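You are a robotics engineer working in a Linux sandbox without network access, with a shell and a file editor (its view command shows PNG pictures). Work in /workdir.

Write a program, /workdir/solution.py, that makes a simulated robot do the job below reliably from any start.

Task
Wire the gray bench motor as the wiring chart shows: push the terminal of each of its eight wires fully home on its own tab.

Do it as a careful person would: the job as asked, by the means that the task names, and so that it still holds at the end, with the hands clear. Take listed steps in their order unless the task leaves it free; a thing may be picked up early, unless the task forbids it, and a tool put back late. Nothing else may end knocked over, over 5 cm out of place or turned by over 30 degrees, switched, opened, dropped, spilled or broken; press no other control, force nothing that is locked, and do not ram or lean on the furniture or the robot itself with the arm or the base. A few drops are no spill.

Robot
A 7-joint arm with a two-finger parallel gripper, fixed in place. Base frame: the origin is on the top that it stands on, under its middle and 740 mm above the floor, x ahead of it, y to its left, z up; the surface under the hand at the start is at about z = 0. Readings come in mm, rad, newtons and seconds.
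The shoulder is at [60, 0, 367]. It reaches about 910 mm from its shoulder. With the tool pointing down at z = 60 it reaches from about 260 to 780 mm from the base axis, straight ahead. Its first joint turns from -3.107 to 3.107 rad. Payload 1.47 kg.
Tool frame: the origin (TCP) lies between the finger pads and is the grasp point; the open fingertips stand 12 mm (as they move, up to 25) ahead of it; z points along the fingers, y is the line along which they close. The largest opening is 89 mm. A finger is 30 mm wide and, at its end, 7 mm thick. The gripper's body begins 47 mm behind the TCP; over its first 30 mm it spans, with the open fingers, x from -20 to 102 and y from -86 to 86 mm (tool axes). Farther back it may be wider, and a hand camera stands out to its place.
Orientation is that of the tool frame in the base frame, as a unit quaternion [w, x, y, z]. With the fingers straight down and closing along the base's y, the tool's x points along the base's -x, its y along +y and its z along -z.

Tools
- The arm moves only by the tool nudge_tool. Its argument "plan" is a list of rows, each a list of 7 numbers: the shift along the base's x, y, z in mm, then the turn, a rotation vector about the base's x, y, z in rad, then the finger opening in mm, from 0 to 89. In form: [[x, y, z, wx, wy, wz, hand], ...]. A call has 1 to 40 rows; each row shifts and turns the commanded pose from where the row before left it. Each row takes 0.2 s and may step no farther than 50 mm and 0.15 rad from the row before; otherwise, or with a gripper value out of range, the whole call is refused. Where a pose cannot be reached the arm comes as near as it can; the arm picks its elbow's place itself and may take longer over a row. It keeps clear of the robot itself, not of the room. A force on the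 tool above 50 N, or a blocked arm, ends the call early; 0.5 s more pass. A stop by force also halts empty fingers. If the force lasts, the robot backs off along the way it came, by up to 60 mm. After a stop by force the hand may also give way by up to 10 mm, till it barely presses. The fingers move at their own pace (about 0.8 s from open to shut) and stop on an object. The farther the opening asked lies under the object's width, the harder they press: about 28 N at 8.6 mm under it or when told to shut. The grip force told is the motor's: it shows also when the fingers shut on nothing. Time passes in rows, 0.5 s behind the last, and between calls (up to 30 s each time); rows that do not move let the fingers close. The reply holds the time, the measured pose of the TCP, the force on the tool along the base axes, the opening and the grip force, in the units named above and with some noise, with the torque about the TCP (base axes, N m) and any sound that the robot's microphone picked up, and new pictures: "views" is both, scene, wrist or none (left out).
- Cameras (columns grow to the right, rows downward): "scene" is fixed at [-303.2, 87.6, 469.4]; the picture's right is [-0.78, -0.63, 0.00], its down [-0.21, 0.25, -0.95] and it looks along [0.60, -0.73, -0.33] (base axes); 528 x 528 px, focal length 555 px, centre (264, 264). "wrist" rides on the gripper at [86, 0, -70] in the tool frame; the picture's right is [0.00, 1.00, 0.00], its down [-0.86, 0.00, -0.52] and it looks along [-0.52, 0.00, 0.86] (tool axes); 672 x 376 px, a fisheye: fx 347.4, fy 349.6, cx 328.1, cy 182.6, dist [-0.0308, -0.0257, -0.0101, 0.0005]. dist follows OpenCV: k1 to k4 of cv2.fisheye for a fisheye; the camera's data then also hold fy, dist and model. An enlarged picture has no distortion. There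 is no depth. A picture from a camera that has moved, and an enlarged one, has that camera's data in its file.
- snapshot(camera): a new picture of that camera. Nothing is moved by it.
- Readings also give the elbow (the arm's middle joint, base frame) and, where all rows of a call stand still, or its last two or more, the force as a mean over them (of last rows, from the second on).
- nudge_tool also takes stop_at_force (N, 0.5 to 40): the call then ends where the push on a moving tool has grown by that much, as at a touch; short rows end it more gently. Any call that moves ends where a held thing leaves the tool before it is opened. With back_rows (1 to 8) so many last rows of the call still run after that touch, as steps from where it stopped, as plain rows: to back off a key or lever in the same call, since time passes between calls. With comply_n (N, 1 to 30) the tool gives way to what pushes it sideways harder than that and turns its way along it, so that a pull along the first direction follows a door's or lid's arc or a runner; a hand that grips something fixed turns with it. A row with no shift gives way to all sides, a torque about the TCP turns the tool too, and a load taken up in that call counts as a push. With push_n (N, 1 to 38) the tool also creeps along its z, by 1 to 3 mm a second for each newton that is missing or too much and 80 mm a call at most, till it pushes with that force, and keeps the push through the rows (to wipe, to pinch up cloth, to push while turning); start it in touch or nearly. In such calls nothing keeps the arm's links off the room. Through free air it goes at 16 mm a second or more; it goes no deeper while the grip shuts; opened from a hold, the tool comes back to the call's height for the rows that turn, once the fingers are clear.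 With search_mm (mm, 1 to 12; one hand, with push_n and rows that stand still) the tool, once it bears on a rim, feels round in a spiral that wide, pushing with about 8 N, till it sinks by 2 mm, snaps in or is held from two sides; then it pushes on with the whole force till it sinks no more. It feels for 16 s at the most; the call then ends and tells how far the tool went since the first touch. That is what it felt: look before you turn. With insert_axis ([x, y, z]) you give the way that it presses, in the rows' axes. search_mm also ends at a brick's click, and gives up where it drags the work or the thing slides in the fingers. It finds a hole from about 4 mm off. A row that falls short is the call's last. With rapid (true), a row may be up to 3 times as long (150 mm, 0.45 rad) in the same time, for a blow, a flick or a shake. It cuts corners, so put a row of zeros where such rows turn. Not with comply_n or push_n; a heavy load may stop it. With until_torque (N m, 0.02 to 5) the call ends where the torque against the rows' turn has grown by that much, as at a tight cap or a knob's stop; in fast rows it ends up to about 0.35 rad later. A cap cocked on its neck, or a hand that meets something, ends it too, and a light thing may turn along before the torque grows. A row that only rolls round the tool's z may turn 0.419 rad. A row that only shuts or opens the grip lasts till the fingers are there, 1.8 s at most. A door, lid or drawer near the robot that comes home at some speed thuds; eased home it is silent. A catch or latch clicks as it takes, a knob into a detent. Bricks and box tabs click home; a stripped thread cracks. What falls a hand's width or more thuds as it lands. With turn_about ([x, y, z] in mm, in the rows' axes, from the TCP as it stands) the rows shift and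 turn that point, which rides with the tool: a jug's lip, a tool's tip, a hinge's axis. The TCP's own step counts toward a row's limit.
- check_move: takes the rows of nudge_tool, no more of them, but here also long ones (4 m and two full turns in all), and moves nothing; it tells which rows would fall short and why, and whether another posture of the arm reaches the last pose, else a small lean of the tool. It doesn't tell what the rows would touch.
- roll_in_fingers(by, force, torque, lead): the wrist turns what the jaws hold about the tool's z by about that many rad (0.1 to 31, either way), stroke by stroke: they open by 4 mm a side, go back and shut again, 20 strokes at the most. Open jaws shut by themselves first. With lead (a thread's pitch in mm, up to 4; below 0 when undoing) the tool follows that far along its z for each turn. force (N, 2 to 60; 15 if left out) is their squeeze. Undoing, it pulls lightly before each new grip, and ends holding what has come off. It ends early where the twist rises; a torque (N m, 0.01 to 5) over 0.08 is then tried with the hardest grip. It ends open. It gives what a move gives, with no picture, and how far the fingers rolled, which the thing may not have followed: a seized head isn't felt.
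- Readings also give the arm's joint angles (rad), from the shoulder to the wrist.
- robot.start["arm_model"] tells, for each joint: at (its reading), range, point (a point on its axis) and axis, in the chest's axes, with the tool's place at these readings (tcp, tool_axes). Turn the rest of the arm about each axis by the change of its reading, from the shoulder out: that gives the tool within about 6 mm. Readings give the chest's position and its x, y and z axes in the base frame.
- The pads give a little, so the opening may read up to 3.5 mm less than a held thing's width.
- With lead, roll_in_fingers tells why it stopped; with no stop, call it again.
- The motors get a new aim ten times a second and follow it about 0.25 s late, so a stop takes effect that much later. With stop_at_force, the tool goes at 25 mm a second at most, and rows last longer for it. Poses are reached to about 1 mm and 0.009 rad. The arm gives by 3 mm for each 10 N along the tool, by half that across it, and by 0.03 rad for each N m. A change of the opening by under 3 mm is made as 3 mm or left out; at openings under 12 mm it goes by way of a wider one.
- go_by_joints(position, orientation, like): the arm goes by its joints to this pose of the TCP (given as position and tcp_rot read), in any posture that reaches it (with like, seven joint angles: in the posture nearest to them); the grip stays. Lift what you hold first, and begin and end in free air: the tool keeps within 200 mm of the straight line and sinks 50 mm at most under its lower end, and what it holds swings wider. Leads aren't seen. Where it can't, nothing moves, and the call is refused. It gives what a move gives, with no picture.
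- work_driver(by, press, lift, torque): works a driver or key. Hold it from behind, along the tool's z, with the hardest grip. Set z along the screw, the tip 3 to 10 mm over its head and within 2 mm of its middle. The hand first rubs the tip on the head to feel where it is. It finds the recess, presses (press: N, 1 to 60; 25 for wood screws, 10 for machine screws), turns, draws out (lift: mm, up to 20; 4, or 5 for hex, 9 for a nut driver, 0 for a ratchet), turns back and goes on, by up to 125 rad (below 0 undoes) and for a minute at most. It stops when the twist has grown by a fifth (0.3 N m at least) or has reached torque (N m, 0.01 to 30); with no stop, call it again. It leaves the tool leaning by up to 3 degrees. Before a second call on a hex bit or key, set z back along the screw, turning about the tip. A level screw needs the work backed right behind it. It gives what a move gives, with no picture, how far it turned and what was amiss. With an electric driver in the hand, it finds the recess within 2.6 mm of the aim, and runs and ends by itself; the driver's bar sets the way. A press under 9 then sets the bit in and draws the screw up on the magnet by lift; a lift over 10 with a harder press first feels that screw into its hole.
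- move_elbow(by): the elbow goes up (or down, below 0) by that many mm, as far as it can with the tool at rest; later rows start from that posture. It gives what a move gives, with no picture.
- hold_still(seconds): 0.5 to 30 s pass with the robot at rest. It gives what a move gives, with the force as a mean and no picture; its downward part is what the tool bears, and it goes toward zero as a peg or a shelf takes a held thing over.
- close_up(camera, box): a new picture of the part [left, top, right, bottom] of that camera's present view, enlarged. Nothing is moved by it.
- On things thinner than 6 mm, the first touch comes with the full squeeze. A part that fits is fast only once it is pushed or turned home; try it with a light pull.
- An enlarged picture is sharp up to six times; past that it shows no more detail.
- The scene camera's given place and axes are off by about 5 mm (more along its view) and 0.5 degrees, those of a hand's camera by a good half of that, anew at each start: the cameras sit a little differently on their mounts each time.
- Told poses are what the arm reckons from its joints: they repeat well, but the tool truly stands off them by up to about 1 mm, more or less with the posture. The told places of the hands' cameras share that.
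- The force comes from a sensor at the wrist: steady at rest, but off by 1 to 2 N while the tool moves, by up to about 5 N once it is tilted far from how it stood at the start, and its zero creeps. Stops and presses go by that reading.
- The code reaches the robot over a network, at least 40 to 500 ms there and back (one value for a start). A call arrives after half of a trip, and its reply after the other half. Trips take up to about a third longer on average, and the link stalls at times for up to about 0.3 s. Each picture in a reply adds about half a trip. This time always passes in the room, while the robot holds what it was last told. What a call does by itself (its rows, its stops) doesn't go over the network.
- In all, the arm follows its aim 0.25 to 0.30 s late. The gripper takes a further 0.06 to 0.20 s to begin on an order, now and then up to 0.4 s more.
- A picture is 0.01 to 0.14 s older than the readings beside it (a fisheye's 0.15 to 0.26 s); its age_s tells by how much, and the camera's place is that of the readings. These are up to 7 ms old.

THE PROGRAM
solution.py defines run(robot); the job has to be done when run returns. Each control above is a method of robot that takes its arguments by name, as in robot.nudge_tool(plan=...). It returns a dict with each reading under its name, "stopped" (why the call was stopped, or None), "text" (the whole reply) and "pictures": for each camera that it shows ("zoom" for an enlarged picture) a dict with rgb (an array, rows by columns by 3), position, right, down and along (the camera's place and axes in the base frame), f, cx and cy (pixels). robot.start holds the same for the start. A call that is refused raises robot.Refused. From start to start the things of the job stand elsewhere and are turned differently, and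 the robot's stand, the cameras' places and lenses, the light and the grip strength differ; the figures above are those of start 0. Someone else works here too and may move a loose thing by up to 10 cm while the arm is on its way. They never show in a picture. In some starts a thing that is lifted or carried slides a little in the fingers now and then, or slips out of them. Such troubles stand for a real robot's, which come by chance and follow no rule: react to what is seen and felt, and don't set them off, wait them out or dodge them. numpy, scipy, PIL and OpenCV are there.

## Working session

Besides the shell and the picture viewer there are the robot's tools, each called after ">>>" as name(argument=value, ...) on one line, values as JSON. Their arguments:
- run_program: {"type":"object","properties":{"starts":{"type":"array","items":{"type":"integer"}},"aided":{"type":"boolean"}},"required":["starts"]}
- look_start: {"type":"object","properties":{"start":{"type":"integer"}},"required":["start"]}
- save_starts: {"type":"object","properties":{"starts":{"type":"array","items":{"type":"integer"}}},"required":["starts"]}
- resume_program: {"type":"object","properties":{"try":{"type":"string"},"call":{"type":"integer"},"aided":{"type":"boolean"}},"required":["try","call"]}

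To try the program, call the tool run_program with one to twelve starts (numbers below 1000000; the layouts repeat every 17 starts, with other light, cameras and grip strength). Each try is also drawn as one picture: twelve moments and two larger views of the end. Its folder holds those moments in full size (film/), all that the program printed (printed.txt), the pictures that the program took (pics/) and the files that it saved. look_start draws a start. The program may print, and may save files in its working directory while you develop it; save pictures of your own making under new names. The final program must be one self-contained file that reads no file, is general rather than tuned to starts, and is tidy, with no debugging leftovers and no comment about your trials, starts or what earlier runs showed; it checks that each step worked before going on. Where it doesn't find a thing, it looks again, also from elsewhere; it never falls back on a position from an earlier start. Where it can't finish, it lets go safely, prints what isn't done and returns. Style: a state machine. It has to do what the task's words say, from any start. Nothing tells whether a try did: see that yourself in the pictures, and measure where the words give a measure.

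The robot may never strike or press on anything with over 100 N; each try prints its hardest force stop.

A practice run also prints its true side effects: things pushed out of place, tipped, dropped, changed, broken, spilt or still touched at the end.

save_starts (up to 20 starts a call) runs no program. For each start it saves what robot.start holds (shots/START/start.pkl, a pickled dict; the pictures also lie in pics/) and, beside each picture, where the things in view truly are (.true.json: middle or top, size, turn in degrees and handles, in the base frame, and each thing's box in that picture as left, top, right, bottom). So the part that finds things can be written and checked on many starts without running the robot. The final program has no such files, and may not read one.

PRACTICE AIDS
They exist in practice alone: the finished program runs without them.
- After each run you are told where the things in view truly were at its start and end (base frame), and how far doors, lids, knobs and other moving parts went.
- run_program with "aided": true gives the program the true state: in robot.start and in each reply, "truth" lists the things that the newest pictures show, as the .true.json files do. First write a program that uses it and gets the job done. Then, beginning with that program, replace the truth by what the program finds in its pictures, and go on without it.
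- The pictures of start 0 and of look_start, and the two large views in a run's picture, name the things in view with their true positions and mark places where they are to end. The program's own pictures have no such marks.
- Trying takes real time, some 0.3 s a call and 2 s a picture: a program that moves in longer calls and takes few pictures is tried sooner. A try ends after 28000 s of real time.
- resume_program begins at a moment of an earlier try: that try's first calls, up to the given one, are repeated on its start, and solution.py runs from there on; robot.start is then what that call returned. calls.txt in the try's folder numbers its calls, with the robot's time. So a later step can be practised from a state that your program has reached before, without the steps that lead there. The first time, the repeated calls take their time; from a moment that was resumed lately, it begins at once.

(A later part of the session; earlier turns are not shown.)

View /workdir/v/a.png

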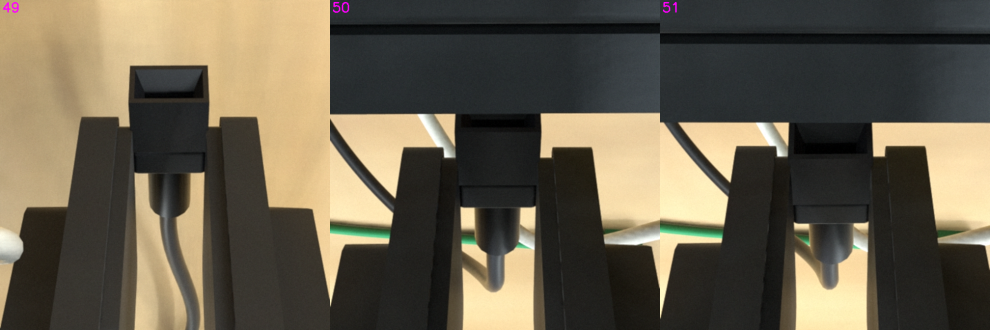

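```bash
cd /workdir; wc -l src/*; cat src/10_model.py src/60_arm.py src/70_job.py src/90_run.py
```

```text
  247 src/10_model.py
  141 src/20_motor.py
   74 src/30_colours.py
  219 src/40_terminals.py
  212 src/50_plan.py
  184 src/60_arm.py
  450 src/70_job.py
    2 src/90_run.py
 1529 total
"""Wires the bench motor: every spade terminal goes onto the tab that the chart gives for its colour.

Lengths are in mm and angles in degrees unless a name says otherwise. Once the motor is found, all
places are in the motor frame: its origin is on the table under the middle of the lower row of tabs,
x points into the motor, y to the left and z up.
"""
import contextlib
import itertools
from collections import Counter
from dataclasses import dataclass
from functools import lru_cache

import cv2
import numpy as np
from scipy import ndimage
from scipy.optimize import least_squares
from scipy.spatial import cKDTree
from scipy.spatial.transform import Rotation


# ---------------------------------------------------------------- geometry

class Pose:
    """A rigid transform."""

    def __init__(self, p=(0, 0, 0), R=None):
        self.p = np.array(p, float)
        self.R = np.eye(3) if R is None else np.array(R, float)

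    def __call__(self, points):
        return np.asarray(points, float) @ self.R.T + self.p

    def __matmul__(self, other):
        return Pose(self(other.p), self.R @ other.R)

    def inverse(self):
        return Pose(-self.p @ self.R, self.R.T)

    def shifted(self, by):
        return Pose(self.p + by, self.R)

    def at_height(self, z):
        return Pose([self.p[0], self.p[1], z], self.R)

    def varied(self, change):
        """This pose after a shift and a rotation vector (rad), both in its own axes."""
        return self @ Pose(change[:3], Rotation.from_rotvec(change[3:6]).as_matrix())


def turn(axis, angle):
    return Rotation.from_euler(axis, angle, degrees=True).as_matrix()


def turn_between(start, end):
    return Rotation.from_matrix(end @ start.T).as_rotvec()


def bearing(vector):
    return float(np.degrees(np.arctan2(vector[1], vector[0])))


def wrapped(angle, around=0.0):
    return (angle - around + 180) % 360 - 180 + around


def unit(vector):
    return vector / (np.linalg.norm(vector, axis=-1, keepdims=True) + 1e-12)


def facing(yaw, tilt=0.0):
    """Tool axes with the fingers down and the camera looking along yaw; tilt swings the tips ahead."""
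    return turn('z', yaw) @ turn('y', -tilt) @ np.diag([-1.0, 1.0, -1.0])


def corners(box):
    """The corners of a box (x0, x1, y0, y1, z0, z1)."""
    return np.array(list(itertools.product(box[0:2], box[2:4], box[4:6])), float)


def lattice(box, step):
    """Points that fill a box, at most one step apart."""
    spans = [np.linspace(low, high, int(np.ceil((high - low) / step)) + 1) for low, high in np.reshape(box, (3, 2))]
    return np.stack(np.meshgrid(*spans), -1).reshape(-1, 3)


# ---------------------------------------------------------------- the shapes of motor, terminal and hand

# Feet of the tabs in the chart's order: the lower row from the left, then the upper row from the left.
TABS = np.array([[0, 45, 56], [0, 15, 56], [0, -15, 56], [0, -45, 56],
                 [0, 58, 98], [0, 28, 98], [0, -2, 98], [0, -34, 98]], float)
TAB_NAMES = ['START', 'COM', 'RUN', 'CAP', 'LINE', 'NEUT', 'LINK', 'GND']
TAB_MIDDLES = TABS + [-2.5, 0, 0]
TAB_PLATE = corners((0, 0.05, -5.75, 5.75, -3.6, 3.6))
TAB_BLADE = np.vstack([corners((-8.1, 0, -3.05, 3.05, -0.45, 0.45)), corners((-9.55, -9.5, -2, 2, -0.25, 0.25))])
TAB_STRAP = corners((0, 0.05, 0, 30, -1.7, 1.7)) + TABS[6]
MOTOR_BOXES = [(5, 170, -105, 105, 25, 132), (25, 170, -125, 125, 0, 165), (-1, 6, -62, 72, 43, 125)]

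# A terminal's frame lies at its middle, with x toward its mouth and y across its width.
HALF_LENGTH, HALF_WIDTH, HALF_HEIGHT = 13.5, 5.3, 3.3
SLEEVE = corners((-2.5, HALF_LENGTH, -HALF_WIDTH, HALF_WIDTH, -HALF_HEIGHT, HALF_HEIGHT))
BARREL = np.array([turn('x', angle) @ [x, 3.2, 0] for x in (-HALF_LENGTH, -2.5) for angle in range(0, 360, 30)])


def fingertip(opening):
    """How far the fingertips stand ahead of the TCP; they swing on links of 55 mm."""
    return float(np.sqrt(55 ** 2 - (opening / 2 - 8.5) ** 2) - 29.8)


def hand_boxes(opening):
    """The hand as boxes in the tool frame; the first two are the finger plates."""
    half, tip = opening / 2, fingertip(opening)
    one_side = [(15, half, half + 7, tip - 37, tip),
                (7.5, half + 7, half + 14, tip - 37, tip - 5),
                (14, half + 1, half + 17, -47, tip - 35),
                (8, half + 17, half + 27, -47, tip - 39),
                (8, half + 27, half + 39, -47, tip - 48),
                (8, half + 27, 46 + 0.9 * half, -70, tip - 57)]
    boxes = [(-x, x, *sorted((side * y0, side * y1)), z0, z1)
             for x, y0, y1, z0, z1 in one_side for side in (1, -1)]
    body = [(-22, 22, -43, 43, -77, -47), (-14, 14, -51, 51, -110, -47), (-30, 30, -37, 37, -240, -77),
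            (-42, 42, -22, 22, -240, -77), (-22, 22, -48, 48, -240, -110), (-55, -30, -15, 15, -120, -81)]
    camera = [(69, 103, -22, 22, -96, -61), (34, 85, -6, 6, -140, -85)]
    return np.array(boxes + body + camera)


# ---------------------------------------------------------------- cameras

class View:
    """A picture with the pose of its camera and, for the wrist camera, of the hand in front of it."""

    def __init__(self, picture, camera, tool=None, opening=None):
        self.picture, self.camera, self.tool, self.opening = picture, camera, tool, opening
        self.rgb = picture['rgb']
        self.height, self.width = self.rgb.shape[:2]

    def project(self, points, camera=None):
        lens = self.picture
        x, y, z = np.moveaxis((camera or self.camera).inverse()(points), -1, 0)
        if lens.get('model') == 'fisheye':
            radius = np.hypot(x, y) + 1e-9
            scale = self._distorted(np.arctan2(radius, z)) / radius
        else:
            scale = 1 / np.maximum(z, 1.0)
        return np.stack([lens['cx'] + lens['f'] * x * scale,
                         lens['cy'] + lens.get('fy', lens['f']) * y * scale], -1)

    def _distorted(self, angle):
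        return angle * np.polyval([*self.picture['dist'][::-1], 1], angle ** 2)

    def rays(self, pixels):
        lens = self.picture
        flat = (np.asarray(pixels, float) - [lens['cx'], lens['cy']]) / [lens['f'], lens.get('fy', lens['f'])]
        ahead = np.ones(flat.shape[:-1])
        if lens.get('model') == 'fisheye':
            radius, angles = np.linalg.norm(flat, axis=-1) + 1e-9, np.linspace(0, 1.25, 200)
            ahead = radius / np.tan(np.interp(radius, self._distorted(angles), angles))
        return unit(np.concatenate([flat, ahead[..., None]], -1)) @ self.camera.R.T

    def on_level(self, pixels, z):
        """Where the pixels' rays come down to the height z."""
        rays = self.rays(pixels)
        return self.camera.p + rays * ((z - self.camera.p[2]) / np.minimum(rays[..., 2:], -1e-3))

    def scale(self, point):
        """Pixels for each mm at a point."""
        return self.picture['f'] / max(self.camera.inverse()(point)[2], 1.0)

    def covered(self, solids, margin=0):
        """The mask of the pixels that these convex solids cover."""
        mask = np.zeros((self.height, self.width), np.uint8)
        for solid in solids:
            pixels = np.clip(self.project(solid) - 0.5, -1e5, 1e5)
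            cv2.fillConvexPoly(mask, cv2.convexHull(np.round(pixels * 8).astype(np.int32)), 1, shift=3)
        return cv2.dilate(mask, disc(margin)) > 0

    def hand(self):
        """The parts of the hand that stand in the picture."""
        return [self.tool(corners(box)) for box in hand_boxes(self.opening)[:13]]


def disc(radius):
    size = 2 * int(round(radius)) + 1
    return cv2.getStructuringElement(cv2.MORPH_ELLIPSE, (size, size))


def sample(image, pixels, outside=0.0):
    """Values of an image between its pixels, whose middles lie at half numbers."""
    return ndimage.map_coordinates(np.asarray(image, np.float32), [pixels[..., 1] - 0.5, pixels[..., 0] - 0.5],
                                   order=1, cval=outside)


def outline(view, solids, hidden=(), gap=3.0):
    """Points on the seen outline of a union of convex solids, and the outline's normals in the picture."""
    shapes = []
    for solid in [*solids, *hidden]:
        pixels = view.project(solid)
        ring = cv2.convexHull(pixels.astype(np.float32), returnPoints=False)[:, 0]
        sides = np.roll(pixels[ring], -1, 0) - pixels[ring]
        normals = unit(sides[:, ::-1] * [1, -1])
        normals *= np.sign(((pixels[ring] - pixels.mean(0)) * normals).sum())
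        shapes.append((solid[ring], np.linalg.norm(sides, axis=1), normals, (normals * pixels[ring]).sum(1)))
    points, directions, owners = [], [], []
    for index, (ring, lengths, normals, _) in enumerate(shapes[:len(solids)]):
        for start, end, length, normal in zip(ring, np.roll(ring, -1, 0), lengths, normals):
            count = min(int(length / gap), 60)
            points += [start + (end - start) * (k + 1) / (count + 1) for k in range(count)]
            directions += [normal] * count
            owners += [index] * count
    points, directions = np.reshape(points, (-1, 3)), np.reshape(directions, (-1, 2))
    pixels = view.project(points)
    seen = ((pixels > 4) & (pixels < [view.width - 4, view.height - 4])).all(1)
    for index, (_, _, normals, offsets) in enumerate(shapes):
        margin = 1.5 if index < len(solids) else 4.0
        seen &= ((pixels @ normals.T - offsets).max(1) > margin) | (np.array(owners) == index)
    return points[seen], directions[seen]


def falling_edges(image, pixels, normals, reach):
    """The steepest fall of a grey image, or change of a coloured one, along each normal: its pixel and slope."""
    steps = np.arange(-reach - 1, reach + 1.01, 0.5)
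    lines = pixels[:, None] + steps[None, :, None] * normals[:, None]
    profiles = [sample(channel, lines) for channel in cv2.split(image)]
    falls = -2 * ndimage.gaussian_filter1d(profiles, 1.5, axis=2, order=1, mode='nearest')
    fall = falls[0] if len(falls) == 1 else np.linalg.norm(falls, axis=0)
    rows, best = np.arange(len(pixels)), fall[:, 1:-1].argmax(1) + 1
    before, peak, after = fall[rows, best - 1], fall[rows, best], fall[rows, best + 1]
    fraction = np.clip((after - before) / np.maximum(2 * (2 * peak - before - after), 1e-9), -1, 1)
    return pixels + (steps[best] + 0.5 * fraction)[:, None] * normals, peak


def edge_misses(view, camera, points, normals, pixels):
    """How far the points lie outside the edges found for them."""
    return ((view.project(points, camera) - pixels) * normals).sum(1)


def softened(misses, size):
    """Residuals for a least-squares fit in which misses far above this size count for little."""
    return misses / (1 + (misses / size) ** 2) ** 0.35


def peaks(image, radius, floor, count):
    """The pixels of the strongest local maxima."""
    rows, columns = np.nonzero((image >= cv2.dilate(image, disc(radius))) & (image > floor))
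    order = np.argsort(-image[rows, columns])[:count]
    return np.stack([columns[order], rows[order]], 1) + 0.5


# ---------------------------------------------------------------- the arm

SHOULDER = np.array([60.0, 0.0, 367.0])


class Blocked(Exception):
    """A move through free air did not arrive."""


class Arm:
    """The robot's controls and readings in a frame of choice."""

    def __init__(self, robot):
        self.robot, self.reading = robot, robot.start
        self.frame, self.mount = Pose(), np.zeros(6)
        self.opening = 89.0
        self.lens = robot.snapshot(camera='wrist')['pictures']['wrist']
        self.eye = self.pose.inverse() @ self.told_camera(self.lens)
        self.eye_readings = [self.eye.p]

    # -- readings

    @staticmethod
    def told_camera(picture):
        return Pose(picture['position'], Rotation.from_matrix(
            np.stack([picture['right'], picture['down'], picture['along']], 1)).as_matrix())

    @property
    def pose(self):
        told = Pose(self.reading['position'], Rotation.from_quat(np.roll(self.reading['tcp_rot'], -1)).as_matrix())
        return self.frame.inverse() @ told

    @property
    def force(self):
        return np.asarray(self.reading.get('mean force', self.reading['ft_force'])) @ self.frame.R

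    @property
    def width(self):
        return self.reading['width']

    def is_at(self, target):
        return (np.linalg.norm(self.pose.p - target.p) < 4
                and np.linalg.norm(turn_between(self.pose.R, target.R)) < 0.06)

    def twist(self, pose):
        """About the angle that the last joint has with the tool at this pose."""
        placed = self.frame @ pose
        return wrapped(180 + bearing(placed.p - SHOULDER) - bearing(-placed.R[:, 0]))

    # -- moves

    def path(self, targets, pace, turn_pace=0.13):
        """Poses from the present one along straight lines through the targets, at most these paces (mm, rad) apart."""
        poses = [self.pose]
        for target in targets:
            start = poses[-1]
            swing = wrapped(bearing(target.R[:, 0]) - bearing(start.R[:, 0]), self.twist(start) - self.twist(target))
            lean = turn_between(start.R, turn('z', -swing) @ target.R)
            angle = abs(np.radians(swing)) + np.linalg.norm(lean)
            count = int(max(np.linalg.norm(target.p - start.p) / pace, angle / turn_pace)) + 1
            poses += [Pose(start.p + (target.p - start.p) * share,
                           turn('z', swing * share) @ Rotation.from_rotvec(lean * share).as_matrix() @ start.R)
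                      for share in np.arange(1, count + 1) / count]
        return poses

    def rows(self, poses):
        return [np.r_[self.frame.R @ (b.p - a.p), self.frame.R @ turn_between(a.R, b.R), self.opening].tolist()
                for a, b in zip(poses, poses[1:])]

    def reaches(self, *targets):
        """Whether the joints would let the tool go through these poses."""
        reply = self.robot.check_move(plan=self.rows(self.path(targets, 150, 0.6)))
        if 'would fall short' in reply: note('unreachable', targets[-1].p, reply['text'][:170])  #DEV
        return 'would fall short' not in reply

    def within_reach(self, pose):
        """This pose or, where it is out of reach, one nearer to the shoulder."""
        inward = self.frame.inverse()(SHOULDER) - pose.p
        poses = (pose.shifted(share * inward) for share in (0, 0.05, 0.1, 0.2, 0.3))
        return next((pose for pose in poses if self.reaches(pose)), self.pose)

    def first_in_reach(self, tools):
        """The first of these poses to which the hand can come down and from which it can leave, or None."""
        barred = []
        for tool in tools:
            if all(np.linalg.norm(tool.p - other.p) + 300 * np.linalg.norm(turn_between(tool.R, other.R)) > 20
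                   for other in barred):
                low, high = way_out(tool)
                if self.reaches(high, low, tool, low, high):
< truncated lines 347-601 >
...iting[0])]

    def survey(self):
        """Finds the loose terminals, also any that has come off its tab again."""
        for shift in SURVEY_SHIFTS:
            region = BENCH + [*shift[:2], 0]
            views = [self.arm.look_from(pose.shifted(shift), region) for pose in SURVEY_POSES]
            self.arm.raise_elbow()
            self.bench = Survey(views, self.palette, region)
            found = {tab: self.bench.terminal(tab) for tab in WIRING_ORDER}
            self.seated -= {tab for tab, (pose, agreement) in found.items()
                            if agreement > 0.55 and np.linalg.norm(pose.p - seat(tab).p) > 15}
            self.loose = {tab: pose for tab, (pose, _) in found.items() if pose and tab not in self.seated}
            note('loose', {tab: (*pose.p.round().astype(int).tolist(), *np.round(attitude(pose)).astype(int).tolist()) for tab, pose in self.loose.items()})  #DEV
            if any(tab in self.loose for tab in self.due):
                return self.choose
        raise GiveUp('a terminal was not found')

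    def neighbours(self, tab):
        """The poses of all the other terminals."""
        poses = {**self.loose, **{other: seat(other) for other in self.seated}}
        return [pose for other, pose in poses.items() if other != tab]

    def wired_before(self, tab):
        """The poses that the terminals of the row below will have."""
        return [seat(other) for other in WIRING_ORDER if is_upper(other) < is_upper(tab)]

    def wires(self, tab):
        """Points of the terminal's own wire, and of all the others."""
        own = self.bench.points[tab]
        own = own[np.linalg.norm(own[:, :2] - self.loose[tab].p[:2], axis=1) > 17]
        return own, np.vstack([wire for other, wire in enumerate(self.bench.points) if other != tab])

    def best_grasp(self, tab, to_plug):
        """The best grasp for plugging a terminal in, or for just moving it; None if there is no room for any."""
        terminal, points = self.loose[tab], obstacles(self.neighbours(tab))
        if to_plug:
            grasps = list(side_grasps(terminal, (21.0, 25.5) if is_upper(tab) else (25.5,)))
        else:
            grasps = [*side_grasps(terminal, (18.0, 25.5, -4.0)), *end_grasps(terminal)]
        grasps = [grasp for grasp in grasps if abs(self.arm.twist(grasp.tool)) < 155]
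        own, foreign = (near(wire, terminal.p, 70) for wire in self.wires(tab))
        for grasp in grasps:
            grasp.cost += crowding(grasp, own, foreign) + 90 * self.failures[tab, grasp.kind]
            grasp.cost += 0.05 * abs(self.arm.twist(grasp.tool))

        def with_room():
            for grasp in sorted(grasps, key=lambda grasp: grasp.cost):
                room = clearance(grasp.tool, grasp.opening, points)
                if room >= CLEARANCE and (not to_plug or plugging_tool(tab, grasp.hold, points)):
                    grasp.cost += 12 * max(5 - room, 0)
                    yield grasp
        grasps = sorted(itertools.islice(with_room(), 40), key=lambda grasp: grasp.cost)
        tool = self.arm.first_in_reach(grasp.tool for grasp in grasps)
        return next((grasp for grasp in grasps if grasp.tool is tool), None)

    def choose(self):
        """Picks the next terminal to plug in or, where it has no room for that, to lay down elsewhere."""
        tabs = [tab for tab in WIRING_ORDER if tab in self.loose and self.tries[tab] < TRIES_PER_WIRE]
        options = [(tab, False, 200) for tab in tabs if tab not in self.due and self.gets_shut_in(tab)]
        for limit, tab in itertools.product((170, 350, np.inf), [tab for tab in tabs if tab in self.due]):
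            # A terminal that is hard to take is not put off, since the other wires would shut it in.
            patience = 60 + 75 * (self.failures[tab, 'sides'] + self.failures[tab, 'ends']) - 40 * self.moves[tab]
            options += [(tab, True, limit + 120 * self.moves[tab]), (tab, False, limit + patience)]
        best_grasp = lru_cache(self.best_grasp)
        for tab, to_plug, limit in options:
            grasp = best_grasp(tab, to_plug)
            note('plan', tab, to_plug, limit, dev_grasp(grasp))  #DEV
            if grasp and grasp.cost < limit:
                self.tab, self.to_plug, self.grasp = tab, to_plug, grasp
                return self.approach
        raise GiveUp('no way was found to take a terminal')

    def gets_shut_in(self, tab):
        """Whether a terminal of the upper row had better be moved before the lower row is wired."""
        terminal = self.loose[tab]
        free = lies_free(terminal, tab, obstacles(self.wired_before(tab)), (0, 4, -4))
        return self.tries[tab] < 3 and (not free or under_loops(terminal) > 8 * self.moves[tab])

    # -- taking it

    def approach(self):
        """Looks at the chosen terminal from close by and plans the grasp again from that."""
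        arm, tab = self.arm, self.tab
        self.tries[tab] += 1
        low, high = way_out(self.grasp.tool)
        arm.move(high, opening=self.grasp.opening)
        arm.move(low, careful=True)
        view = arm.look(self.loose[tab].p + corners((-38, 38, -38, 38, 0, 0)))
        terminal = self.bench.refine(tab, self.loose[tab], view)
        if terminal is None:
            return self.withdraw
        self.loose[tab] = terminal
        self.bench.narrow(view)
        self.grasp = self.to_plug and self.best_grasp(tab, True)
        if not self.grasp:
            self.to_plug, self.grasp = False, self.best_grasp(tab, False)
        note('replan', tab, self.to_plug, dev_grasp(self.grasp))  #DEV
        if not self.grasp:
            return self.withdraw
        if np.linalg.norm(turn_between(low.R, self.grasp.tool.R)) > 0.3:
            arm.move(high, way_out(self.grasp.tool)[1])
        return self.part_wires

    def part_wires(self):
        """Comes down to just above the terminal, pushing aside the wires that hang over it."""
        arm, grasp = self.arm, self.grasp
        loops = np.vstack([np.empty((0, 3)), *(self.bench.points[tab] for tab in self.seated)])
        way = sweep(grasp, self.loose[self.tab], loops, obstacles(self.neighbours(self.tab)))
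        if way:
            start, end = way
            note('sweep', start.p - end.p)  #DEV
            arm.move(way_out(start)[0], opening=SHUT, careful=True)
            arm.move(start, end, careful=True)
            arm.grip(grasp.opening)
            dev_look(self)  #DEV
        else:
            arm.move(way_out(grasp.tool)[0], grasp.tool @ Pose([0, 0, -12]), opening=grasp.opening, careful=True)
        return self.pick

    def pick(self):
        """Comes down round the terminal, feeling for the table, and shuts the fingers."""
        arm, grasp = self.arm, self.grasp
        self.failures[self.tab, grasp.kind] += 1
        arm.rest()
        if grasp.kind == 'ends' or finger_height(grasp.tool, grasp.opening) > 1.2:
            arm.feel(grasp.tool, 8, 2)
        else:
            if not arm.feel(grasp.tool.shifted([0, 0, 1.5]), 4, 3):
                arm.feel(grasp.tool.shifted([0, 0, -3.5]), 3, 0.5)
            arm.nudge([0, 0, FLOOR_GAP])
        note('down', arm.pose.p - grasp.tool.p)  #DEV
        middle = self.loose[self.tab].p
        if arm.pose.inverse()(middle)[2] > fingertip(2 * HALF_WIDTH) + 1.1:
            return self.withdraw
        arm.grip(0.0 if grasp.kind == 'sides' else 2 * HALF_LENGTH - 5)
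        if abs(arm.width - grasp.width) > 2.2:
            return self.let_go
        self.hold = Pose([grasp.hold.p[0], 0, arm.pose.inverse()(middle)[2]], grasp.hold.R)
        return self.lift if self.to_plug else self.set_down

    def resting_tools(self):
        """Places for the hand at which the terminal that it holds comes to lie free, the best first."""
        tab, terminal, opening = self.tab, self.loose[self.tab], self.grasp.opening
        others = self.neighbours(tab)
        now, later = obstacles(others), obstacles(others + self.wired_before(tab))

        def extra_cost(pose):
            unmoved = not self.to_plug and np.linalg.norm(pose.p - terminal.p) < 10
            return 100 * unmoved + 8 * is_upper(tab) * max(under_loops(pose) + 12, 0)
        for pose in resting_places(terminal, *self.wires(tab), now[len(MOTOR_POINTS):], extra_cost):
            # The wire's spring turns the terminal and draws it back a little when it is let go.
            back = pose.p + 4 * unit(terminal.p - pose.p)
            sprung = [pose] + [lying(back, attitude(pose)[0] + error) for error in (-10, 10)]
            tool = laying_tool(pose, self.hold, opening)
            if (abs(self.arm.twist(tool)) < 160 and all(lies_free(spot, tab, later) for spot in sprung)
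                    and clearance(tool, opening, now) >= 2 * CLEARANCE):
                note('rest', pose.p, round(attitude(pose)[0]))  #DEV
                yield tool

    def set_down(self):
        arm = self.arm
        rest = arm.first_in_reach(self.resting_tools()) or self.grasp.tool
        raised = arm.pose @ Pose([0, 0, -12])
        arm.move(raised, rest @ Pose([0, 0, min(rest.p[2] - raised.p[2], -12)]), rest @ Pose([0, 0, -8]), careful=True)
        arm.feel(rest, 4, 3)
        self.moves[self.tab] += 1
        self.failures[self.tab, 'sides'] = self.failures[self.tab, 'ends'] = 0
        return self.let_go

    def let_go(self):
        self.arm.grip(max(self.arm.opening, self.arm.width + 6 * (self.arm.opening < self.arm.width - 1)))
        self.hold = None
        return self.withdraw

    def withdraw(self):
        arm = self.arm
        if arm.pose.p[2] < CLEAR_HEIGHT - 10:
            low, high = way_out(arm.pose)
            arm.move(low if low.p[2] < CLEAR_HEIGHT and arm.reaches(low) else high, careful=True)
            arm.move(high)
        row_done = len(self.due) == 4 and self.seated != self.inspected
        return self.inspect if row_done or not self.due else self.survey

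    # -- plugging it in

    def check_hold(self, then):
        """Measures how the terminal sits in the fingers, and goes on only if it can be plugged in like that."""
        arm = self.arm
        view = arm.look((arm.pose @ self.hold)(corners((-26, 24, -17, 17, -6, 6))))
        if arm.width < 5:
            return self.let_go
        hold = measure_hold(view, self.hold)
        note('hold', self.hold.p, hold and hold.p, arm.width, dev_truth(self, view))  #DEV
        if hold is None:
            return self.set_down
        self.hold, self.home = hold, plugging_tool(self.tab, hold, obstacles(self.neighbours(self.tab)))
        return then if self.home else self.set_down

    def lift(self):
        self.arm.move(self.arm.pose @ Pose([0, 0, -30]), careful=True)
        return self.check_hold(self.carry)

    def carry(self):
        """Takes the terminal high over the other wires to just before its tab."""
        arm, home = self.arm, self.home
        arm.move(arm.pose @ Pose([0, 0, arm.pose.p[2] - home.p[2] - 28]), home.shifted([-48, 0, 28]),
                 home.shifted([-28, 0, 20]), home.shifted([-21, 0, 0]), careful=True)
        return self.check_hold(self.push)

    def press(self, home):
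        """Pushes in steps, giving way to the sides, till the terminal snaps on; returns whether it then holds."""
        arm = self.arm
        arm.nudge(home.p - arm.pose.p)
        aim, lean, snapped = home.p, np.zeros(3), False
        for _ in range(12):
            snapped, force = snapped or 'snap' in str(arm.reading.get('heard')), arm.force
            if -force[0] > (16 if snapped else PUSH_LIMIT) or arm.pose.p[0] > home.p[0] + 6:
                break
            step, error = np.array([3.5, 0.3 * force[1], 0.3 * force[2]]), turn_between(arm.pose.R, home.R)
            arm.nudge(step, 1.5, error)
            aim, lean = aim + step, lean + error
        arm.nudge(arm.pose.p - aim, 4, -lean)
        short = home.p[0] - arm.pose.p[0]
        before, zero = arm.pose.p[0], arm.force[0]
        arm.nudge([-3.5, 0, 0], 4)
        pull, given = arm.force[0] - zero, before - arm.pose.p[0]
        note('pushed', snapped, arm.pose.p - home.p, 'pull', round(pull, 1), round(given, 1), arm.force)  #DEV
        arm.nudge([3.5, 0, 0], 4)
        return pull > 2 and given < 1 and (short < 4 if snapped else abs(short) < 1.5)

    def push(self):
        arm = self.arm
        for height in (0.0, 1.5, -1.5):
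            home = self.home.shifted([0, 0, height])
            arm.move(home.shifted([-14, 0, 0]), careful=True)
            arm.rest()
            if self.press(home):
                self.seated.add(self.tab)
                return self.release
            arm.feel(self.home.shifted([-21, 0, 0]), 25)
            trouble = self.check_hold(None)
            if trouble:
                return trouble
        return self.set_down

    def release(self):
        """Lets go and leaves backward, from under the upper tabs."""
        arm = self.arm
        arm.grip(17.0)
        self.hold = None
        self.inspected.discard(self.tab)
        at = arm.pose.shifted([min(-30 - arm.pose.p[0], -4), 0, 3])
        arm.move(at, at @ Pose([0, 0, -10]), at.shifted([-20, 0, 0]) @ Pose([0, 0, -35]), careful=True)
        return self.withdraw

    # -- checking the work

    def inspect(self):
        """Looks at the wired tabs from three sides for a terminal that sits askew or not fully home."""
        views = [self.arm.look_from(pose, WIRED_BOARD) for pose in INSPECTION_POSES]
        found = {tab: measure_seat(views, seat(tab)) for tab in sorted(self.seated)}
        depth = max(np.median([pose.p[0] for pose in found.values() if pose] or [0]), -HALF_LENGTH - 1)
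        self.inspected = set(self.seated)
        self.confirmed = {tab for tab, pose in found.items()
                          if pose and pose.p[0] > depth - 0.7 and np.hypot(*attitude(pose)[:2]) < 4.5}
        for tab, pose in found.items():
            home = reseating_tool(tab, obstacles(self.neighbours(tab)))
            if tab not in self.confirmed and home and self.reseats[tab] < RESEATS_PER_WIRE:
                self.tab, self.home, self.skew = tab, home, attitude(pose)[0] if pose else 0.0
                return self.reseat
        return self.survey if self.due else self.report

    def reseat(self):
        """Takes a terminal on its tab once more, sets it straight and pushes it home."""
        arm, home, foot = self.arm, self.home, Pose(TABS[self.tab])
        self.reseats[self.tab] += 1
        self.inspected.discard(self.tab)
        around = foot @ Pose([-1.5, 0, 0], turn('z', self.skew)) @ foot.inverse() @ home
        behind = around.shifted([-7, 0, 0])
        low, high = way_out(behind)
        arm.move(high, opening=19.0)
        arm.move(low, behind, around, careful=True)
        arm.grip(0.0)
        held = arm.width > 5
        arm.feel(home.shifted([-1, 0, 0]), 25)
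        if not (held and self.press(home)):
            self.seated.discard(self.tab)
        return self.release


def run(robot):
    Job(robot).run()
```

```bash
cd /workdir; sed -n 88,184p src/60_arm.py; sed -n 1,170p src/70_job.py
```

```text
                low, high = way_out(tool)
                if self.reaches(high, low, tool, low, high):
                    return tool
                barred.append(tool)
            if len(barred) > 12:
                break
        return None

    def follow(self, poses, **options):
        """Steps the commanded pose as from the first pose through the others; returns why it stopped."""
        rows = self.rows(poses)
        for first in range(0, len(rows), 40):
            self.reading = self.robot.nudge_tool(plan=rows[first:first + 40], **options)
            if self.reading['stopped'] or 'out of reach' in self.reading['text']:
                break
        return self.reading['stopped']

    def move(self, *targets, opening=None, careful=False):
        """Goes through free air; a careful move is slow, and ends where the hand meets something or is held back."""
        self.opening = self.opening if opening is None else float(opening)
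        pace, options = (5.0, {'stop_at_force': 6}) if careful else (30.0, {})
        for _ in range(3):
            stopped = self.follow(self.path(targets, pace), **options)
            if stopped:
                raise Blocked(stopped)
            if self.is_at(targets[-1]):
                return
            self.rest()
            note('short', self.pose.p, targets[-1].p)  #DEV
            nearest = int(np.argmin([np.linalg.norm(target.p - self.pose.p) for target in targets]))
            targets = targets[nearest:]
        raise Blocked('the arm fell short of its aim')

    def feel(self, target, force, pace=4.0):
        """Goes slowly toward the target; returns whether it met something on the way."""
        return bool(self.follow(self.path([target], pace), stop_at_force=force))

    def nudge(self, shift, pace=2.0, rotation=(0, 0, 0)):
        """Shifts and turns (rad) the commanded pose, also while the tool bears on something."""
        count = int(max(np.linalg.norm(shift) / pace, np.linalg.norm(rotation) / 0.1)) + 1
        return self.follow([Pose().varied(np.r_[shift, rotation] * k / count) for k in range(count + 1)])

    def grip(self, opening):
        self.opening = min(opening, 89.0)
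        self.nudge((0, 0, 0))

    def rest(self):
        self.reading = self.robot.hold_still(seconds=0.5)

    def raise_elbow(self):
        """Undoes the sideways drift of the elbow, which uses up the range of the joints. Needs free air."""
        joints = self.reading['joint angles']
        if abs(joints[2]) > 0.45:
            placed = self.frame @ self.pose
            like = [np.radians(bearing(placed.p - SHOULDER)), joints[1], 0, joints[3], 0, joints[5],
                    np.radians(self.twist(self.pose))]
            with contextlib.suppress(self.robot.Refused):
                self.reading = self.robot.go_by_joints(position=placed.p.tolist(), like=np.array(like).tolist(),
                                                       orientation=list(self.reading['tcp_rot']))
            note('elbow', joints, self.reading['joint angles'], self.pose.p)  #DEV

    # -- pictures

    def view(self, picture):
        camera = self.frame.inverse() @ self.told_camera(picture).varied(self.mount)
        return View(picture, camera, self.pose, self.width)

    def as_told(self, view):
        """The view in the base frame, without the correction of the camera's mount."""
        camera = self.frame @ view.camera @ Pose().varied(self.mount).inverse()
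        return View(view.picture, camera, self.frame @ view.tool, view.opening)

    def look(self, points):
        """An enlarged wrist picture that holds these points, taken with the arm at rest."""
        self.rest()
        return self.zoom(self.pose.inverse()(points))

    def zoom(self, points):
        """An enlarged wrist picture that holds these points of the tool frame."""
        whole = View(self.lens, self.eye.varied(self.mount))
        pixels, size = whole.project(points), np.array([whole.width, whole.height])
        half = np.clip(np.ptp(pixels, axis=0).max() / 2, 45, 200)
        middle = np.clip((pixels.min(0) + pixels.max(0)) / 2, [half, 30], size - [half, 30])
        reach = np.minimum(half, np.minimum(middle, size - middle))
        box = [int(value) for value in (*(middle - reach), *(middle + reach))]
        picture = self.robot.close_up(camera='wrist', box=box)['pictures']['zoom']
        # The places of camera and tool are each told with noise of their own, though the two are one body.
        camera, tool = self.frame.inverse() @ self.told_camera(picture), self.pose
        self.eye_readings.append(tool.inverse()(camera.p))
        gap = camera.p - tool(np.mean(self.eye_readings, axis=0))
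        return View(picture, camera.shifted(-gap / 2).varied(self.mount), tool.shifted(gap / 2), self.width)

    def look_from(self, pose, points):
        self.move(self.within_reach(pose), opening=89.0)
        return self.look(points)


# ---------------------------------------------------------------- the job

TRAVEL_HEIGHT = 450.0
BOARD = corners((-10, 0, -62, 72, 45, 108))
WIRED_BOARD = corners((-35, 0, -62, 72, 45, 108))
BENCH = corners((-236, 0, -150, 150, 0, 20))
CHART = corners((215, 290, -190, 200, 150, 345))
FINGERS = corners((-15, 15, -20, 20, -10, 25))
BOARD_POSES = [Pose([-110, 0, 200], facing(0)), Pose([-75, -45, 120], facing(35)), Pose([-75, 55, 120], facing(-35)),
               Pose([-50, 5, 100], facing(0)), Pose([-55, 5, 90], facing(0, 25))]
FINGER_POSES = [Pose([x, y, 200], facing(0, -20)) for x, y in ((-150, 0), (-162, 23), (-139, -17))]
CHART_POSES = [Pose([-170, 0, 300], facing(0, 45)), Pose([-210, 0, 360], facing(0, 40)),
               Pose([-130, 30, 260], facing(-4, 55))]
SURVEY_POSES = [Pose([-52, -85, 220], facing(0, -25)), Pose([-52, 85, 220], facing(0, -25)),
                Pose([-195, 0, 195], facing(0, 7))]
SURVEY_SHIFTS = [(0, 0, 0), (-20, -160, 0), (-20, 160, 0), (-130, -70, 0), (-130, 90, 0), (-10, 0, 40)]
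INSPECTION_POSES = [Pose([-60, -50, 150], facing(35)), Pose([-60, 60, 150], facing(-35)),
                    Pose([-20, 0, 190], facing(0, -15))]
WIRING_ORDER = [2, 3, 1, 0, 5, 4, 6, 7]       # the lower row first, and in each row the inner wires first
TRIES_PER_WIRE = 12
RESEATS_PER_WIRE = 2
HITCHES = 16
PUSH_LIMIT = 30.0


class GiveUp(Exception):
    """The job cannot be finished."""


class Job:
    """The state machine: each state is a method that returns the next one."""

    def __init__(self, robot):
        self.robot, self.arm = robot, Arm(robot)
        self.palette = self.table = self.bench = None
        self.searches = 0
        self.seated = set()         # the tabs onto which a terminal was pushed
        self.inspected = set()      # those that were looked at afterward
        self.confirmed = set()      # those that were then seen to be fully home
        self.loose = {}             # tab: pose of its terminal, as last seen
        self.tries = Counter()      # tab: times that the hand went for its terminal
        self.moves = Counter()      # tab: times that its terminal was laid down elsewhere
        self.reseats = Counter()    # tab: times that its terminal was pushed once more
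        self.failures = Counter()   # (tab, kind of grasp): failures since the terminal was last moved
        self.tab = self.grasp = self.hold = self.home = self.skew = None
        self.to_plug = True

    def run(self):
        state, hitches = self.find_motor, 0
        while state:
            note('==', state.__name__, self.tab)  #DEV
            try:
                state = state()
            except (Blocked, self.robot.Refused, GiveUp) as trouble:
                note('BLOCKED', trouble)  #DEV
                hitches += 1
                if isinstance(trouble, GiveUp) or hitches > HITCHES or self.palette is None:
                    print(f'Stopping: {trouble}')
                    state = self.give_up
                else:
                    state = self.set_down if self.hold and state != self.set_down else self.let_go

    def give_up(self):
        for step in [self.set_down] * bool(self.hold) + [self.let_go, self.withdraw]:
            with contextlib.suppress(Blocked, self.robot.Refused):
                step()
        return self.report

    def report(self):
        for tab, name in enumerate(TAB_NAMES):
            if tab not in self.seated:
                print(f'Not done: the {name} tab has no wire.')
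            elif tab not in self.confirmed:
                print(f'Not sure: the terminal on the {name} tab was not seen to be fully home.')
        if len(self.confirmed) == len(TABS):
            print('All eight terminals are home.')

    # -- getting to know the bench

    def travel(self, place, yaw, tilt):
        """Goes high over everything on the bench, round the base, to a place in the base frame."""
        start = self.arm.pose
        first, last = bearing(start.p), bearing(place)
        radius = min(np.linalg.norm(start.p[:2]), np.linalg.norm(place[:2]), 480)
        arc = [Pose(turn('z', angle) @ [max(radius, 330), 0, TRAVEL_HEIGHT], turn('z', angle - first) @ start.R)
               for angle in np.linspace(first, last, int(abs(last - first) / 20) + 2)]
        self.arm.move(*arc, Pose([*place[:2], TRAVEL_HEIGHT], facing(yaw, tilt)), opening=89.0)

    def board_near(self, place):
        """Looks at a place from several sides for the terminal board."""
        for side in np.roll((55, -55, 0), self.searches):
            eye = np.r_[place, 0] - turn('z', bearing(place) + side) @ [190, 0, 0]
            yaw = bearing(place) + (65 if side >= 0 else -65)
            with contextlib.suppress(Blocked):
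                self.travel(eye - facing(yaw, -20) @ self.arm.eye.p, yaw, -20)
                frame = find_board(self.arm.look(np.r_[place, 0] + corners((-170, 170, -170, 170, 50, 50))))
                if frame:
                    return frame
        return None

    def find_motor(self):
        arm, views, tried = self.arm, [], []
        arm.frame = Pose()
        ahead = bearing(arm.pose.p)
        for angle in (None, 0, -55, 55, -110, 110):
            if angle is not None:
                angle = float(np.clip(ahead + angle, -150, 150))
                self.travel(turn('z', angle) @ [400, 0, 0], angle + 75, -20)
                arm.rest()
            for camera in ('scene', 'wrist'):
                views.append(arm.view(self.robot.snapshot(camera=camera)['pictures'][camera]))
            for place in wire_fans(views):
                if all(np.linalg.norm(place - earlier) > 60 for earlier in tried):
                    tried.append(place)
                    frame = self.board_near(place)
                    if frame:
                        arm.frame = frame
                        return self.calibrate
        raise GiveUp('the motor was not found')

    def calibrate(self):
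        """Measures the place of the tabs and, with it, how the wrist camera sits."""
        arm, calibration, sightings, fingers = self.arm, Calibration(self.arm.frame), 0, []
        arm.move(BOARD_POSES[0].at_height(380))
        arm.raise_elbow()
        for pose in BOARD_POSES:
            sightings += calibration.add_board(arm.as_told(arm.look_from(pose, BOARD)))
            arm.frame, arm.mount = calibration.frame, calibration.mount
            if not sightings:
                break
        for pose in FINGER_POSES:
            arm.move(arm.within_reach(pose), opening=17.0)
            arm.rest()
            fingers.append(arm.as_told(arm.zoom(FINGERS)))
        if sightings >= 3 and calibration.add_fingers(fingers):
            arm.frame, arm.mount = calibration.frame, calibration.mount
            self.table = np.median(arm.look(BENCH).rgb.reshape(-1, 3), axis=0)
            return self.read_chart
        self.searches += 1
        if self.searches == 3:
            raise GiveUp('the tabs could not be measured')
        arm.move(BOARD_POSES[0].at_height(TRAVEL_HEIGHT), opening=89.0)
        arm.rest()
        return self.find_motor

    def read_chart(self):
        for pose in CHART_POSES:
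            chart = read_swatches(self.arm.look_from(pose, CHART))
            if chart:
                self.palette = Palette(*chart, self.table)
                return self.survey
        raise GiveUp('the chart could not be read')

    # -- choosing a terminal

    @property
    def due(self):
        """The tabs that may be wired next."""
        waiting = [tab for tab in WIRING_ORDER if tab not in self.seated]
        return [tab for tab in waiting if is_upper(tab) == is_upper(waiting[0])]

    def survey(self):
        """Finds the loose terminals, also any that has come off its tab again."""
        for shift in SURVEY_SHIFTS:
            region = BENCH + [*shift[:2], 0]
            views = [self.arm.look_from(pose.shifted(shift), region) for pose in SURVEY_POSES]
            self.arm.raise_elbow()
            self.bench = Survey(views, self.palette, region)
            found = {tab: self.bench.terminal(tab) for tab in WIRING_ORDER}
            self.seated -= {tab for tab, (pose, agreement) in found.items()
```

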